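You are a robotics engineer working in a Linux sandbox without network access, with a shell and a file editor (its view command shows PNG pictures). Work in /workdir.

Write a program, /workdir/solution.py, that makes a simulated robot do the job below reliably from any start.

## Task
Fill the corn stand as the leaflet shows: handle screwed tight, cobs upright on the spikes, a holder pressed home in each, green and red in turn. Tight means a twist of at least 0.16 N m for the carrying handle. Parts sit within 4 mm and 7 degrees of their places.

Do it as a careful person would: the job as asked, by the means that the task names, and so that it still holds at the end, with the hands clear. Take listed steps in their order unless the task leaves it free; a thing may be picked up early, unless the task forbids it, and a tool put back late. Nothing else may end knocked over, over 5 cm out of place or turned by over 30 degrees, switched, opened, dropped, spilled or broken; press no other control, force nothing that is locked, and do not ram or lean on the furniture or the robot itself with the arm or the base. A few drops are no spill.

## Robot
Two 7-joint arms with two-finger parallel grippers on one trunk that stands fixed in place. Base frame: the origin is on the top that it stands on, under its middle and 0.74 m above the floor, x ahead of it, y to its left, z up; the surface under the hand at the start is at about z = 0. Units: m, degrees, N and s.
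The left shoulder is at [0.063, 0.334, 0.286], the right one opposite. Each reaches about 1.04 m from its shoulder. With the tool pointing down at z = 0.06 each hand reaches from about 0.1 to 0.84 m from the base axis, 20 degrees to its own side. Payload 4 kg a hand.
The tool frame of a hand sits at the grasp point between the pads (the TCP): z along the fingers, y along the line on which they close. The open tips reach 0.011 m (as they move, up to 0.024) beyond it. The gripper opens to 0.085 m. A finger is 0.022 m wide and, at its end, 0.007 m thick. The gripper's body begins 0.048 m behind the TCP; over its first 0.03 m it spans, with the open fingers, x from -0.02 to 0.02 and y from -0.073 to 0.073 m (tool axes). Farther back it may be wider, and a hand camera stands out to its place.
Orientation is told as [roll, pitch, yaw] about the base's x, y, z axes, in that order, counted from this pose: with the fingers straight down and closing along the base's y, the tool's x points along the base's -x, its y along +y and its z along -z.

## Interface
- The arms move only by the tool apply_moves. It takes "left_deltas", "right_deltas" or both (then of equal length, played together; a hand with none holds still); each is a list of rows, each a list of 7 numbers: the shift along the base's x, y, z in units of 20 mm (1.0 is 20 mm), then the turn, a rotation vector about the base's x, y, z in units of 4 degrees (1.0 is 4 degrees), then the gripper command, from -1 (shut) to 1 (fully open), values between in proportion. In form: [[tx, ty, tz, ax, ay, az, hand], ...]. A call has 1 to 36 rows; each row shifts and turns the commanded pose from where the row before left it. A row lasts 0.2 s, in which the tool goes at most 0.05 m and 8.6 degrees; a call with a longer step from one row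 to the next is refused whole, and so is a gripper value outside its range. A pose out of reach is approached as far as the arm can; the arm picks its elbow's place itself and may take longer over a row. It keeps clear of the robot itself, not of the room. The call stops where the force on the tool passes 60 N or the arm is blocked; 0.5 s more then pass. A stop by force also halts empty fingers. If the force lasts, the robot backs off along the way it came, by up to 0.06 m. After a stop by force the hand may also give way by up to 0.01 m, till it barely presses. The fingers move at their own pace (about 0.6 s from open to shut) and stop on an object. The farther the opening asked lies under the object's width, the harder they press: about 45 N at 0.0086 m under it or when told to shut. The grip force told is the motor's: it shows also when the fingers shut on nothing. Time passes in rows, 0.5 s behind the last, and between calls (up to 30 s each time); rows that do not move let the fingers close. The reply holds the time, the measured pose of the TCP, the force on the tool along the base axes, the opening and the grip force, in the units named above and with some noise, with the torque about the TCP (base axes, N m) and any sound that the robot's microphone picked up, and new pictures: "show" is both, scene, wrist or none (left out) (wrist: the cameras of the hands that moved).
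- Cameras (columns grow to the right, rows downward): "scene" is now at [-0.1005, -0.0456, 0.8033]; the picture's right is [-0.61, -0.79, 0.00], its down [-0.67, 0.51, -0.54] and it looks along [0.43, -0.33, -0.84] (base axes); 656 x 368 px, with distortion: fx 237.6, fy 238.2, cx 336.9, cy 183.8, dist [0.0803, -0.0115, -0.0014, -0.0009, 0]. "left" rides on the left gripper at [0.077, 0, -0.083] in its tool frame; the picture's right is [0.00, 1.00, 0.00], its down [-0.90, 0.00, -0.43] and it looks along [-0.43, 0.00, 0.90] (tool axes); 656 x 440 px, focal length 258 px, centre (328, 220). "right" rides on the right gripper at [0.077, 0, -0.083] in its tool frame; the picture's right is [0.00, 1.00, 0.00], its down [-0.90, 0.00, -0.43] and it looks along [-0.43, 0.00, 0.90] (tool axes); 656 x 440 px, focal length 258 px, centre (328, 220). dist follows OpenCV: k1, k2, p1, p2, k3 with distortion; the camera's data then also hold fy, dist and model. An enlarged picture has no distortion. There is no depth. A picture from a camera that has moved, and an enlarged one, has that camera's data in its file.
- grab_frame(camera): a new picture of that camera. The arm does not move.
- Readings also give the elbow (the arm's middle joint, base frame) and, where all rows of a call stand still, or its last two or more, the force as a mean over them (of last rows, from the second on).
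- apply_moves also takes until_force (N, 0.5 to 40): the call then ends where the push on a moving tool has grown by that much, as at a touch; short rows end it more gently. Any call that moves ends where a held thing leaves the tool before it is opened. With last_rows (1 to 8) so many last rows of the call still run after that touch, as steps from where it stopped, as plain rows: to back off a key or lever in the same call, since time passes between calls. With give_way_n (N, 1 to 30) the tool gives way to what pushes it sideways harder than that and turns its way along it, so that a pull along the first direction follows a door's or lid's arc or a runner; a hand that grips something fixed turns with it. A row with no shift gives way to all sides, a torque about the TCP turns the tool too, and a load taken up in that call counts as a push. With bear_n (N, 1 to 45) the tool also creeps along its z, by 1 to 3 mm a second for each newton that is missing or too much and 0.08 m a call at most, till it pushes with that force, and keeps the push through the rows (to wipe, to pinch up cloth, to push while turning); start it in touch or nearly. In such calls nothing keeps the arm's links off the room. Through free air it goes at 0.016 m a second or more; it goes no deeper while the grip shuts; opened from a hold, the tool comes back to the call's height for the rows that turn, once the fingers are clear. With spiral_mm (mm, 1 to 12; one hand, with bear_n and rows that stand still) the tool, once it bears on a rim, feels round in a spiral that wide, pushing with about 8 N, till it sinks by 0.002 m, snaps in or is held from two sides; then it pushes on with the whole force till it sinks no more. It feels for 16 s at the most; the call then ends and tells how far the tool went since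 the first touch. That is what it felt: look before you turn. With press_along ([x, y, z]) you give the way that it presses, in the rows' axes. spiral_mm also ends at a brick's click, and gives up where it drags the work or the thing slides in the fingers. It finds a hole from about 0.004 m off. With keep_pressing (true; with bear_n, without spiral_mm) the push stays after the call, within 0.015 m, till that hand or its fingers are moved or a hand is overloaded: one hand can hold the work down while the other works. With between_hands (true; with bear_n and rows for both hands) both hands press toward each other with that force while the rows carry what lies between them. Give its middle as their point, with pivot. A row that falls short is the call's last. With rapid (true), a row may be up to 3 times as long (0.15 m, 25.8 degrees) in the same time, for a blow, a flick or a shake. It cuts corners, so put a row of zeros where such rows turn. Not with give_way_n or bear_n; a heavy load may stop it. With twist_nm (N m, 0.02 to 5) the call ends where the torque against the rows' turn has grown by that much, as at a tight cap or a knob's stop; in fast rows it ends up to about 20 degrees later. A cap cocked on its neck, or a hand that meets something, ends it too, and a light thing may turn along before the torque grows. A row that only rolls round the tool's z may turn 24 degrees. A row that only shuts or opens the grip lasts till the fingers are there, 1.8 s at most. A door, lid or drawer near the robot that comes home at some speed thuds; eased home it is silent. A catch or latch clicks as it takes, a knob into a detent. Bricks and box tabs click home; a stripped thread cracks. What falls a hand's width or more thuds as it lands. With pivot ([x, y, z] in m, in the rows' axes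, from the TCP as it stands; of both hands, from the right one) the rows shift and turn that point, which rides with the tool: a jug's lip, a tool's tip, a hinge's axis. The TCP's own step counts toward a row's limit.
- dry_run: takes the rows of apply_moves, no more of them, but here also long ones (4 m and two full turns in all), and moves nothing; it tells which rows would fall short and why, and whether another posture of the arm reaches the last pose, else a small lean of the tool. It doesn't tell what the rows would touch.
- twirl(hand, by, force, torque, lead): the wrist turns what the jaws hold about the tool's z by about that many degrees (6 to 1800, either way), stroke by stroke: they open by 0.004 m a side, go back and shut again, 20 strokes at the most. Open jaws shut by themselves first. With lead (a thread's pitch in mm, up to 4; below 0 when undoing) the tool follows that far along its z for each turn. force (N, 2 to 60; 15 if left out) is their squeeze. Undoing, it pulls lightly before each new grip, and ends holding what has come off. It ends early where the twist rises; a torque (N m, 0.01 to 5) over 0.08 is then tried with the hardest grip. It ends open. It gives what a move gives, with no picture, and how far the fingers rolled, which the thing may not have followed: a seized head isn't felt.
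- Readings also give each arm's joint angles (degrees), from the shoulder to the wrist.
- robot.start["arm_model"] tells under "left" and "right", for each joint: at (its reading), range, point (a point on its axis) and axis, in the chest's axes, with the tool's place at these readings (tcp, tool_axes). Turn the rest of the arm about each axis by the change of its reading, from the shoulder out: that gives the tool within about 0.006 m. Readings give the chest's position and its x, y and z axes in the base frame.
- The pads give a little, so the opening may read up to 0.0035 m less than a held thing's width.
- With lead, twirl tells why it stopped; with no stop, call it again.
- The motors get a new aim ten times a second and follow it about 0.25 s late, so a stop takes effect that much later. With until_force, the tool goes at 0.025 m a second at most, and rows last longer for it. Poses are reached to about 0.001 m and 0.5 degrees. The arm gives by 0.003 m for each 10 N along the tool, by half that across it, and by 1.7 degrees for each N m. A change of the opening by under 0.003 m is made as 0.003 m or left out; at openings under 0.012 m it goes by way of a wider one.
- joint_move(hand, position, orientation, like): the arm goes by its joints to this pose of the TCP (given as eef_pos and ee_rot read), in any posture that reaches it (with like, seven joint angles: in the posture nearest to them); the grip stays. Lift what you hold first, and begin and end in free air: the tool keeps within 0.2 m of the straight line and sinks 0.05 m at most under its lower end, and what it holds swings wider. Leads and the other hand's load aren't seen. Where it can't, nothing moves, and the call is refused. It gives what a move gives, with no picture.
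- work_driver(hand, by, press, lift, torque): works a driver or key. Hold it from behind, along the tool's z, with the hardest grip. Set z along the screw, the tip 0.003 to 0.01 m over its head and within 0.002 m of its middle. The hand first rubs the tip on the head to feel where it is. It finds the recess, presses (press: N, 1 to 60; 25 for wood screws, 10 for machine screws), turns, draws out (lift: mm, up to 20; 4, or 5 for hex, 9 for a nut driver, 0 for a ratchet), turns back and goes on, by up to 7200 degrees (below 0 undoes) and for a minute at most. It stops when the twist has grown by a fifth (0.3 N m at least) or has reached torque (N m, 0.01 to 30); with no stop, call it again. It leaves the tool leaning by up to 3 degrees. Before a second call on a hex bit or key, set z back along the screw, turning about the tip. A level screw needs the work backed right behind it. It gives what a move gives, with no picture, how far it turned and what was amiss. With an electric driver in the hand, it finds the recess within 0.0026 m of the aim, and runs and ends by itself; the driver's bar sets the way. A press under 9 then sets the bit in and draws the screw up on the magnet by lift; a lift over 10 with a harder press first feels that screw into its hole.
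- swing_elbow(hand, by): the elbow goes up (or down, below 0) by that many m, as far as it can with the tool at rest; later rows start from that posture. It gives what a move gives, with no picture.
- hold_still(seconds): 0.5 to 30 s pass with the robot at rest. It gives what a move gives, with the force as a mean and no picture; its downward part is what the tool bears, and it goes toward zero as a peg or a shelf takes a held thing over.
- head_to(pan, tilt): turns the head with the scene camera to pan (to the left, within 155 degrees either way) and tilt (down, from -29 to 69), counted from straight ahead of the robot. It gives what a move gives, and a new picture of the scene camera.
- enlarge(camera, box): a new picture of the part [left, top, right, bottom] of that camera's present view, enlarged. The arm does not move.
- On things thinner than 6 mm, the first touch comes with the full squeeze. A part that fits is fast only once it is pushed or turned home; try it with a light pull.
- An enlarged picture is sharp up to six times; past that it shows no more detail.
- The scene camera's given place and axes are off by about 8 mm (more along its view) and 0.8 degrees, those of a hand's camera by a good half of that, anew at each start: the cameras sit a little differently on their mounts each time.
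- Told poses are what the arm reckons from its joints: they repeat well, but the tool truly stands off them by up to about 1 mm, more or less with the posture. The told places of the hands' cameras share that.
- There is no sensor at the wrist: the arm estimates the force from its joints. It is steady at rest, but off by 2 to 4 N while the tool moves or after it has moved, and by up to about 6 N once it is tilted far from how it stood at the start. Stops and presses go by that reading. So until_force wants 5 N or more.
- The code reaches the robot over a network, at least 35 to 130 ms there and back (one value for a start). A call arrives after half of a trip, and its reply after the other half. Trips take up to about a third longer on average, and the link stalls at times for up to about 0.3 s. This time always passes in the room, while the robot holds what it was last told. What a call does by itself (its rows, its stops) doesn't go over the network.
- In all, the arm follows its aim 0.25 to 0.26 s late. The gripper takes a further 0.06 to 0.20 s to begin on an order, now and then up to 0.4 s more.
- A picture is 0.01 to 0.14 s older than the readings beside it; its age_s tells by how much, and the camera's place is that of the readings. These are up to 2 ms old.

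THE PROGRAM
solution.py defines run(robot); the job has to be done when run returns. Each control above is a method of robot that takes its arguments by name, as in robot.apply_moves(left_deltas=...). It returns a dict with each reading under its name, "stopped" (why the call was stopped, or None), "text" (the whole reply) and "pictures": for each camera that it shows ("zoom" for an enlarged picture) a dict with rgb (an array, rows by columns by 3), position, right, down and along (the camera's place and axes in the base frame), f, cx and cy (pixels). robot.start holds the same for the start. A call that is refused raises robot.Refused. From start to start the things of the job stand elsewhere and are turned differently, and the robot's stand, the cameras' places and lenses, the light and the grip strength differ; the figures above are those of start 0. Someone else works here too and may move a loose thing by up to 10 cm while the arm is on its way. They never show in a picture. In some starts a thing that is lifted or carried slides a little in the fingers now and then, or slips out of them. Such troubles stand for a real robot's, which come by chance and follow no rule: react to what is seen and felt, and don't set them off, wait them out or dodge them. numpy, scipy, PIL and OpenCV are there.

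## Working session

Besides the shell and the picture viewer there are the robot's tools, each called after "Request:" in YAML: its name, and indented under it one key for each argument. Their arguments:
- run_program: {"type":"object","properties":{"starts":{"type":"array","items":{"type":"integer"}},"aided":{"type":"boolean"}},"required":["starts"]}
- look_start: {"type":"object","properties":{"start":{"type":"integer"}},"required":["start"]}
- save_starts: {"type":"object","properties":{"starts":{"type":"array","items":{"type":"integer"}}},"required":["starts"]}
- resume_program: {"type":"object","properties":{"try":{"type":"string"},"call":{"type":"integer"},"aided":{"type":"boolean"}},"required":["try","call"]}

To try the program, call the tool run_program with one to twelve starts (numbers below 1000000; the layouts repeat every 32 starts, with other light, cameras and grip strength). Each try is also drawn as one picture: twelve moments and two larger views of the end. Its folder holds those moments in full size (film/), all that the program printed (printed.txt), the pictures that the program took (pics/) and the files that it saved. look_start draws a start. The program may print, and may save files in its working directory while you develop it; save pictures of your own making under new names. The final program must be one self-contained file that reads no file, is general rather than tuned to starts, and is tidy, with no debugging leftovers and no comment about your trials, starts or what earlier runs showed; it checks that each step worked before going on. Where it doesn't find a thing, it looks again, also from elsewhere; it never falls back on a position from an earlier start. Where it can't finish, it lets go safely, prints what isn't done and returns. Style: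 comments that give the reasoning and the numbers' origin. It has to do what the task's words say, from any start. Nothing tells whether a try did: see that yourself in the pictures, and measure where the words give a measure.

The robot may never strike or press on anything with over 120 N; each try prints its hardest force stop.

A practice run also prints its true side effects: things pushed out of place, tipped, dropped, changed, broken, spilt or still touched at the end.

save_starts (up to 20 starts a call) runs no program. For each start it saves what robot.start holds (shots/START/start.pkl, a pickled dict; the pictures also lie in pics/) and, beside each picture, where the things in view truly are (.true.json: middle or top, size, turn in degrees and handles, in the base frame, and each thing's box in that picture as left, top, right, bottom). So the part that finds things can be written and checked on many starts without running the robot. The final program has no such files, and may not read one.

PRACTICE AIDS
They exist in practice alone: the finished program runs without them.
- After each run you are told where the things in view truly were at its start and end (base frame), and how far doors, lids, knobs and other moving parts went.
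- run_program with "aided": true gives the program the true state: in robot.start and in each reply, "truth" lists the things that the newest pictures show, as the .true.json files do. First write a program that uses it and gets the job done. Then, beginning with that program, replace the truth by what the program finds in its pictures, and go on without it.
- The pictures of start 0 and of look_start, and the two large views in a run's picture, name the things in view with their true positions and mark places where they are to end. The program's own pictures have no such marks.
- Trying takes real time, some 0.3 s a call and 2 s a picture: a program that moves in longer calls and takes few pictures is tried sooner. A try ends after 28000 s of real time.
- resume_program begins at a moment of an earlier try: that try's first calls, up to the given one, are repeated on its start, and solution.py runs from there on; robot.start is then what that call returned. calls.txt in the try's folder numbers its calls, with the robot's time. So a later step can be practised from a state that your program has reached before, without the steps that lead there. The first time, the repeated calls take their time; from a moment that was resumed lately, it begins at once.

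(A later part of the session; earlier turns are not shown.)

Request:
run_program:
  starts: [5027,4163,4162]
  aided: true

```text
start 5027: the program ran to its end; ended at 1691 s after 796 calls; force stops 0; side effects: none; picture: runs/060_start5027/film.png
truly, at the start (base frame, m): corn stand middle [0.31, -0.57, 0.02], turned -90.0 degrees; corn cob middle [0.238, -0.237, 0.038], turned -90.0 degrees; corn cob middle [0.238, -0.305, 0.038], turned -50.0 degrees; corn cob middle [0.238, -0.373, 0.038], turned -10.0 degrees; corn cob middle [0.32, -0.237, 0.038], turned 30.0 degrees; corn cob middle [0.32, -0.373, 0.038], turned 70.0 degrees; corn cob middle [0.402, -0.237, 0.038], turned 110.0 degrees; corn cob middle [0.402, -0.305, 0.038], turned 150.0 degrees; corn cob middle [0.402, -0.373, 0.038], turned -170.0 degrees; carrying handle middle [0.37, -0.81, 0.101], turned 90.0 degrees; green corn holder middle [0.146, -0.626, 0.01], turned -60.0 degrees; green corn holder middle [0.222, -0.948, 0.01], turned -62.0 degrees; green corn holder middle [0.079, -0.79, 0.01], turned -143.0 degrees; green corn holder middle [0.297, -0.739, 0.033], turned 130.0 degrees; red corn holder middle [0.465, -0.597, 0.01], turned -34.0 degrees; red corn holder middle [0.082, -0.704, 0.01], turned -172.0 degrees
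truly, at the end (base frame, m): corn stand middle [0.335, -0.57, 0.02], turned -90.0 degrees; corn cob middle [0.335, -0.649, 0.042], turned -165.0 degrees; corn cob middle [0.413, -0.571, 0.042], turned -58.0 degrees; corn cob middle [0.39, -0.515, 0.042], turned 25.0 degrees; corn cob middle [0.28, -0.627, 0.042], turned 35.0 degrees; corn cob middle [0.39, -0.626, 0.042], turned -47.0 degrees; corn cob middle [0.28, -0.515, 0.042], turned 65.0 degrees; corn cob middle [0.257, -0.571, 0.042], turned 145.0 degrees; corn cob middle [0.335, -0.492, 0.042], turned -175.0 degrees; carrying handle middle [0.335, -0.57, 0.093], turned 153.0 degrees; green corn holder middle [0.413, -0.571, 0.085], turned 62.0 degrees; green corn holder middle [0.335, -0.649, 0.086], turned -138.0 degrees; green corn holder middle [0.257, -0.571, 0.085], turned -128.0 degrees; green corn holder middle [0.335, -0.492, 0.085], turned -55.0 degrees; red corn holder middle [0.28, -0.515, 0.085], turned 22.0 degrees; red corn holder middle [0.39, -0.515, 0.085], turned 43.0 degrees
Trouble: the green part is not where it was seen
Trouble: the green part is not where it was seen
Trouble: the cob part slipped out of the fingers
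Trouble: the fingers shut on nothing
draw True [0.03 0.   0.  ]
Done: the handle is tight, and all cobs and holders show in their places.
t 1691 cpu 189 pics 177

start 4163: the program ran to its end; ended at 1464 s after 684 calls; force stops 0; side effects: none; picture: runs/060_start4163/film.png
truly, at the start (base frame, m): corn stand middle [0.31, -0.57, 0.02], turned -90.0 degrees; corn cob middle [0.238, -0.237, 0.038], turned -90.0 degrees; corn cob middle [0.238, -0.305, 0.038], turned -50.0 degrees; corn cob middle [0.238, -0.373, 0.038], turned -10.0 degrees; corn cob middle [0.32, -0.237, 0.038], turned 30.0 degrees; corn cob middle [0.32, -0.373, 0.038], turned 70.0 degrees; corn cob middle [0.402, -0.237, 0.038], turned 110.0 degrees; corn cob middle [0.402, -0.305, 0.038], turned 150.0 degrees; corn cob middle [0.402, -0.373, 0.038], turned -170.0 degrees; carrying handle middle [0.37, -0.81, 0.101], turned 90.0 degrees; green corn holder middle [0.222, -0.948, 0.01], turned -62.0 degrees; green corn holder middle [0.079, -0.79, 0.01], turned -143.0 degrees; green corn holder middle [0.297, -0.739, 0.033], turned 130.0 degrees; red corn holder middle [0.465, -0.597, 0.01], turned -34.0 degrees; red corn holder middle [0.082, -0.704, 0.01], turned -172.0 degrees; red corn holder middle [0.512, -0.88, 0.01], turned -103.0 degrees
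truly, at the end (base frame, m): corn stand middle [0.335, -0.568, 0.02], turned -90.0 degrees; corn cob middle [0.389, -0.512, 0.042], turned -125.0 degrees; corn cob middle [0.39, -0.623, 0.042], turned -19.0 degrees; corn cob middle [0.413, -0.568, 0.042], turned -24.0 degrees; corn cob middle [0.28, -0.624, 0.042], turned 31.0 degrees; corn cob middle [0.335, -0.646, 0.042], turned 81.0 degrees; corn cob middle [0.257, -0.569, 0.042], turned 30.0 degrees; corn cob middle [0.335, -0.49, 0.042], turned 100.0 degrees; corn cob middle [0.28, -0.513, 0.042], turned 161.0 degrees; carrying handle middle [0.335, -0.568, 0.093], turned 149.0 degrees; green corn holder middle [0.335, -0.646, 0.085], turned -121.0 degrees; green corn holder middle [0.413, -0.568, 0.085], turned 41.0 degrees; green corn holder middle [0.335, -0.49, 0.085], turned 22.0 degrees; green corn holder middle [0.257, -0.569, 0.085], turned 83.0 degrees; red corn holder middle [0.28, -0.513, 0.085], turned 20.0 degrees; red corn holder middle [0.389, -0.512, 0.085], turned 43.0 degrees
Trouble: the green part is not where it was seen
Trouble: the green part is not where it was seen
draw True [0.03 0.   0.  ]
Done: the handle is tight, and all cobs and holders show in their places.
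t 1464 cpu 156 pics 145

start 4162: the program ran to its end; ended at 1405 s after 618 calls; force stops 0; side effects: none; picture: runs/060_start4162/film.png
truly, at the start (base frame, m): corn stand middle [0.31, -0.37, 0.02], turned -90.0 degrees; corn cob middle [0.203, -0.042, 0.038], turned -89.0 degrees; corn cob middle [0.204, -0.11, 0.038], turned -49.0 degrees; corn cob middle [0.206, -0.178, 0.038], turned -9.0 degrees; corn cob middle [0.285, -0.041, 0.038], turned 31.0 degrees; corn cob middle [0.288, -0.177, 0.038], turned 71.0 degrees; corn cob middle [0.367, -0.039, 0.038], turned 111.0 degrees; corn cob middle [0.368, -0.107, 0.038], turned 151.0 degrees; corn cob middle [0.37, -0.175, 0.038], turned -169.0 degrees; carrying handle middle [0.37, -0.61, 0.101], turned 90.0 degrees; green corn holder middle [0.143, -0.463, 0.01], turned -147.0 degrees; green corn holder middle [0.513, -0.568, 0.01], turned -100.0 degrees; green corn holder middle [0.151, -0.686, 0.01], turned -122.0 degrees; green corn holder middle [0.128, -0.556, 0.01], turned -166.0 degrees; red corn holder middle [0.061, -0.519, 0.01], turned -101.0 degrees; red corn holder middle [0.152, -0.392, 0.01], turned 142.0 degrees
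truly, at the end (base frame, m): corn stand middle [0.337, -0.378, 0.02], turned -90.0 degrees; corn cob middle [0.337, -0.3, 0.042], turned 177.0 degrees; corn cob middle [0.415, -0.378, 0.042], turned -134.0 degrees; corn cob middle [0.392, -0.433, 0.042], turned 7.0 degrees; corn cob middle [0.282, -0.323, 0.042], turned -32.0 degrees; corn cob middle [0.392, -0.322, 0.042], turned 74.0 degrees; corn cob middle [0.337, -0.456, 0.042], turned 57.0 degrees; corn cob middle [0.259, -0.379, 0.042], turned -38.0 degrees; corn cob middle [0.281, -0.434, 0.042], turned -157.0 degrees; carrying handle middle [0.337, -0.378, 0.093], turned 152.0 degrees; green corn holder middle [0.337, -0.3, 0.085], turned 79.0 degrees; green corn holder middle [0.259, -0.379, 0.085], turned -118.0 degrees; green corn holder middle [0.415, -0.378, 0.085], turned -105.0 degrees; green corn holder middle [0.337, -0.456, 0.085], turned -80.0 degrees; red corn holder middle [0.392, -0.433, 0.085], turned -71.0 degrees; red corn holder middle [0.392, -0.322, 0.085], turned 98.0 degrees
Trouble: the fingers shut on nothing
Trouble: the cob part slipped out of the fingers
draw True [ 0.029  -0.0078  0.    ]
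Done: the handle is tight, and all cobs and holders show in their places.
t 1405 cpu 126 pics 116
```

```bash
cd /workdir; for s in 5027 4163; do grep -B4 "!look_again" runs/060_start$s/log.txt | grep -v "travel\|PIC" | cut -c1-160; grep "  block(\|return_block\|>shift green" runs/060_start$s/log.txt | head -7 | cut -c1-100; done
```

```text
   303  STOP apply_moves stopped in row 18 (right hand): the held thing left the tool; the commanded pose is now the measured one
   313  rise -> None at [ 301.4 -739.5  157.6] F [ 0.  1. -3.] op 40.3
   314  !look_again Trouble('the green part is not where it was seen')
--
   397  lower [ 319.8 -729.9   70.3] -> 0.0005 at [ 319.4 -730.4   70.8] F [-1.  1.  0.] op 40.9
   408  rise -> None at [ 298.6 -739.6  165.6] F [ 0.  1. -1.] op 40.9
   410  !look_again Trouble('the green part is not where it was seen')
   100       block([ 315.5 -810. ] 0.0 m0.81)
   383       block([ 370.3 -782.6] 30.5 m0.81)
   455       block([ 352. -790.] 32.0 m0.80)
   455 >return_block [ 315.5 -810.     0. ]
   565        block([ 322. -830.] 23.0 m0.81)
   565 return_block -> None
   565  >shift green([ 250.8 -659.2   24.4] [-0.207 -0.745 -0.634] m0.69)
   273  STOP apply_moves stopped in row 3 (right hand): the held thing left the tool; the commanded pose is now the measured one
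   278  rise -> None at [ 296.5 -739.9  155.4] F [ 0. -0. -1.] op 40.5
   279  !look_again Trouble('the green part is not where it was seen')
--
   380  lower [ 279.9 -720.8   66.8] -> -0.0011 at [ 279.1 -721.6   65.7] F [ 0. -2. -0.] op 40.5
   392  rise -> None at [ 298.3 -740.2  158.1] F [ 1. -1. -1.] op 41.1
   394  !look_again Trouble('the green part is not where it was seen')
    83       block([ 315.  -810.5] 0.0 m0.80)
   345       block([ 243.6 -790.6] -45.0 m0.81)
   484       block([ 254.4 -797.1] -47.5 m0.81)
   484 >return_block [ 315.  -810.5    0. ]
   577        block([ 319.2 -790.1] -21.0 m0.81)
   577 return_block -> None
  1058   >shift green([ 224.7 -941.5   10.8] [-0.436 -0.892 -0.122] m0.74)
```

```bash
cd /workdir && awk '$1==455 || $1==565' runs/060_start5027/log.txt | grep "green(" | grep -v "10.8\]" | cut -c1-150;  awk '$1==455' runs/060_start5027/log.txt | grep " green(" | cut -c1-100; awk '$1>455 && $1<565' runs/060_start5027/log.txt | grep -v "travel\|PIC\|fit" | cut -c1-150 | head -14; echo; awk '$1==484 || $1==577' runs/060_start4163/log.txt | grep "green(" | grep -v "10.8\]" | cut -c1-150; awk '$1==484' runs/060_start4163/log.txt | grep " green(" | cut -c1-100
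```

```text
   565        green([ 250.8 -659.2   24.4] [-0.207 -0.745 -0.634] m0.69)
   565  >shift green([ 250.8 -659.2   24.4] [-0.207 -0.745 -0.634] m0.69)
   565   >pick green([ 250.8 -659.2   24.4] [-0.207 -0.745 -0.634] m0.69) plan_shifting
   455       green([ 225.7 -940.8   10.8] [-0.436 -0.892 -0.122] m0.77)
   455       green([ 137.9 -624.    10.8] [ 0.984 -0.133 -0.122] m0.74)
   455       green([ 251.3 -652.7   10.8] [-0.256 -0.959 -0.122] m0.73)
   455       green([  86.6 -792.6   10.8] [-0.955  0.269 -0.122] m0.72)
   475  lower [ 398.6 -760.9   51.5] -> 0.0002 at [ 398.6 -760.9   51.7] F [1. 0. 2.] op 24.8
   493  rise -> None at [ 372.2 -810.1  141.7] F [ 0.  1. -1.] op 25.2
   493  >map_room
   515   inspect_stand -> view stand([ 310.1 -570.7] 0.2 m0.73)
   528   examine cob([ 236.4 -306.     4. ] [0. 0. 1.] m0.52) -> cob([ 237.9 -305.3    4. ] [0. 0. 1.] m0.81)
   537   examine cob([ 319. -373.    4.] [0. 0. 1.] m0.44) -> cob([ 320.  -373.5    4. ] [0. 0. 1.] m0.81)
   537     JM odd [ 29.  -2.   0. 110.  10.  72. -92.] [-57.  -0.   0. 114.  10.  62. -67.] [-34.  -1.  24. 115.  10.  62. -67.] dt 8.9 e 0.2
   552   examine green([ 249.5 -652.8   10.8] [-0.2   -0.972 -0.122] m0.64) -> green([ 250.8 -659.2   24.4] [-0.207 -0.745 -0.634] m0.69)

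   484  examine green([ 295.8 -743.8   24. ] [0. 0. 1.] m0.49) -> green([ 296.3 -743.5   24. ] [0. 0. 1.] m0.68)
   484       green([ 296.3 -743.5   24. ] [0. 0. 1.] m0.68)
   577   examine green([ 332.3 -723.6   24. ] [0. 0. 1.] m0.59) -> green([ 332.6 -724.1   24. ] [0. 0. 1.] m0.72)
   577        green([ 332.6 -724.1   24. ] [0. 0. 1.] m0.72)
   484  examine green([ 295.8 -743.8   24. ] [0. 0. 1.] m0.49) -> green([ 296.3 -743.5   24. ] [0. 0
   484       green([ 224.8 -941.4   10.8] [-0.456 -0.882 -0.122] m0.72)
   484       green([ 136.9 -625.    10.8] [ 0.984 -0.133 -0.122] m0.71)
   484       green([  85.7 -792.6   10.8] [-0.959  0.256 -0.122] m0.68)
   484       green([ 296.3 -743.5   24. ] [0. 0. 1.] m0.68)
```

```bash
cd /workdir && cat src/[a-f]_*.py > solution.py && wc -l solution.py && awk 'length>100' solution.py | wc -l && python -c "import ast;ast.parse(open('solution.py').read())" && sed -n 1,140p solution.py
```

```text
2274 solution.py
0
"""Fill the corn stand: screw in the handle, set eight cobs on the spikes, press a holder into each.

The right arm does all the work, seen through its own hand camera; the left one is parked.

1. Survey the top, calibrate the hand camera on the stand's spikes, and map the parts and what
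   the arm must keep off (walls, leaflets, tray, block).
2. Move each part in the same way: look, plan grasp and seat together, look again from just over
   it, lift, measure how it sits in the fingers and where the seat is, press it in, look at the
   result. A part that is lost or has moved is searched for and taken again.
3. Holders lie on their sides. They are taken with the hand leaning one way and pressed in with
   it leaning the other way; one that lies awkwardly is first laid down on a free spot.
4. A part that has fallen among the cobs is got out by setting the nearest ones aside for a while.

Units are m, degrees and N. A pose is a 4 x 4 matrix in the base frame.
"""
import itertools
from collections import namedtuple
from contextlib import suppress
from copy import copy
from dataclasses import dataclass, replace
from functools import cached_property, lru_cache

import cv2
import numpy as np
from scipy import ndimage
from scipy.optimize import differential_evolution, least_squares
from scipy.spatial.transform import Rotation

# ---------------------------------------------------------------------------------------------
# The kit. Its sizes are measured in enlarged pictures. Each part is a body of revolution, given
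# as (radius, height over its foot); a holder's foot is the underside of its flange.
# ---------------------------------------------------------------------------------------------
HOLDER_SHAPE = ((0.0108, 0.0), (0.0108, 0.003), (0.0066, 0.005), (0.0078, 0.012),
                (0.0078, 0.029), (0.0035, 0.0343))
SHAPES = {
    "handle": ((0.011, 0.0), (0.011, 0.013), (0.006, 0.019), (0.006, 0.113), (0.009, 0.113),
               (0.0157, 0.121), (0.0157, 0.146), (0.009, 0.153)),
    "cob": ((0.0225, 0.0), (0.0198, 0.0667), (0.0122, 0.068)),
    "green": HOLDER_SHAPE,
    "red": HOLDER_SHAPE,
}
COLOURS = ("green", "red")
COB_HEIGHT = SHAPES["cob"][-1][1]
COB_ENDS = ((0.0122, 0.0022), (0.0135, 0.0035))     # radii of the pale core and the bore: top, foot
PIN_LENGTH = 0.016
PLATE_TOP, RIM_INSIDE = 0.008, 0.1072
SPIKE_RING, SPIKE_TOP = 0.078, 0.039
HUB_TOP, THREAD_PITCH_MM = 0.016, 1.25          # the handle is screwed down onto the hub
BLOCK_PEG = np.array([0.055, 0.0, 0.024])       # the handle waits on it; from the block's middle
PEG_WIDTH = 0.008
BLOCK_HOLES = np.array([(x, 0.045 * y, 0.024) for x in (-0.01, -0.06) for y in np.arange(-1.5, 2)])
BELLY = {"handle": 0.1335, "cob": 0.034, "green": 0.017, "red": 0.017}  # middle of the body
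LYING_SLOPE = {"handle": 2.0, "cob": -2.0, "green": -7.0, "red": -7.0}   # from foot to top

# The larger things are rectangles of these half sizes, grown by a radius, with the heights of
# their edges and floors. A leaflet stands at 60 degrees, hence its slant.
Form = namedtuple("Form", "half radius height floor slant", defaults=[0.0])
FORMS = {
    "stand": Form((0.0, 0.0), 0.110, 0.014, PLATE_TOP),
    "tray": Form((0.110, 0.082), 0.025, 0.014, 0.004),
    "block": Form((0.085, 0.095), 0.0, 0.024, 0.024),
    "leaflet": Form((0.001, 0.210), 0.0, 0.260, 0.0, slant=0.577),
}

EX, EY, UP = np.eye(3)
STILL = np.zeros(3)
TOOL_DOWN = np.diag([-1.0, 1.0, -1.0])      # the tool's axes at roll = pitch = yaw = 0


class Trouble(Exception):
    """A step did not work; the caller looks again and retries."""


class Rethink(Trouble):
    """A closer look has spoilt the plan, but nothing was touched and the map is sound."""


def needed(result, what):
    if not result:
        raise Trouble("found no " + what)
    return result


# ---------------------------------------------------------------------------------------------
# Geometry
# ---------------------------------------------------------------------------------------------
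def norm(v):
    return np.linalg.norm(v, axis=-1)


def unit(v):
    return v / np.maximum(norm(v), 1e-12)[..., None]


def heading(degrees):
    a = np.radians(degrees)
    return np.stack([np.cos(a), np.sin(a), np.zeros_like(a)], axis=-1)


def bearing(v):
    return np.degrees(np.arctan2(v[..., 1], v[..., 0]))


def wrap(degrees, period=360.0):
    return (degrees + period / 2) % period - period / 2


def angle_between(a, b):
    return np.degrees(np.arccos(np.clip(a @ b, -1.0, 1.0)))


def turn(axis, degrees):
    return cv2.Rodrigues(np.asarray(axis, float) * np.radians(degrees))[0]


def at_height(point, z):
    return np.array([point[0], point[1], z])


def make_pose(rotation, position):
    pose = np.eye(4)
    pose[:3, :3], pose[:3, 3] = rotation, position
    return pose


def turn_about(point, rotation, shift):
    """The motion that turns things about a point and shifts them."""
    return make_pose(rotation, point + shift - rotation @ point)


def transform(pose, points):
    return points @ pose[:3, :3].T + pose[:3, 3]


def shifted(pose, offset):
    return make_pose(pose[:3, :3], pose[:3, 3] + offset)


def difference(a, b):
    """The shift and the rotation vector (degrees) that lead from pose a to pose b."""
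```

```bash
cd /workdir && grep -n -i -E "trial|start [0-9]|debug|run 0|earlier|truth|open\(|imwrite|pickle|TODO|XXX" solution.py | head -30; python -m pyflakes solution.py 2>&1 | head
```

```text
663:        """Drop what was worked out with the camera's earlier data."""
1728:        # The camera rides on the tool, so any earlier view tells where in the picture a point is.
python3.13: No module named pyflakes
```

```bash
cd /workdir && python - <<'E'
p='src/a_head.py'
s=open(p).read()
old="4. A part that has fallen among the cobs is got out by setting the nearest ones aside for a while.\n"
new="4. A part that has fallen among the cobs is got out by setting the nearest ones aside for a while;\n   one that is hemmed in beside the stand, by drawing the stand a little way off.\n"
assert old in s
open(p,'w').write(s.replace(old,new))
E
cat src/[a-f]_*.py > solution.py && cp solution.py dev/solution_061.py && rm -rf dev/src_bak_h && cp -r src dev/src_bak_h && awk 'length>100' solution.py | wc -l && python -c "import solution"
```

```text
0
```

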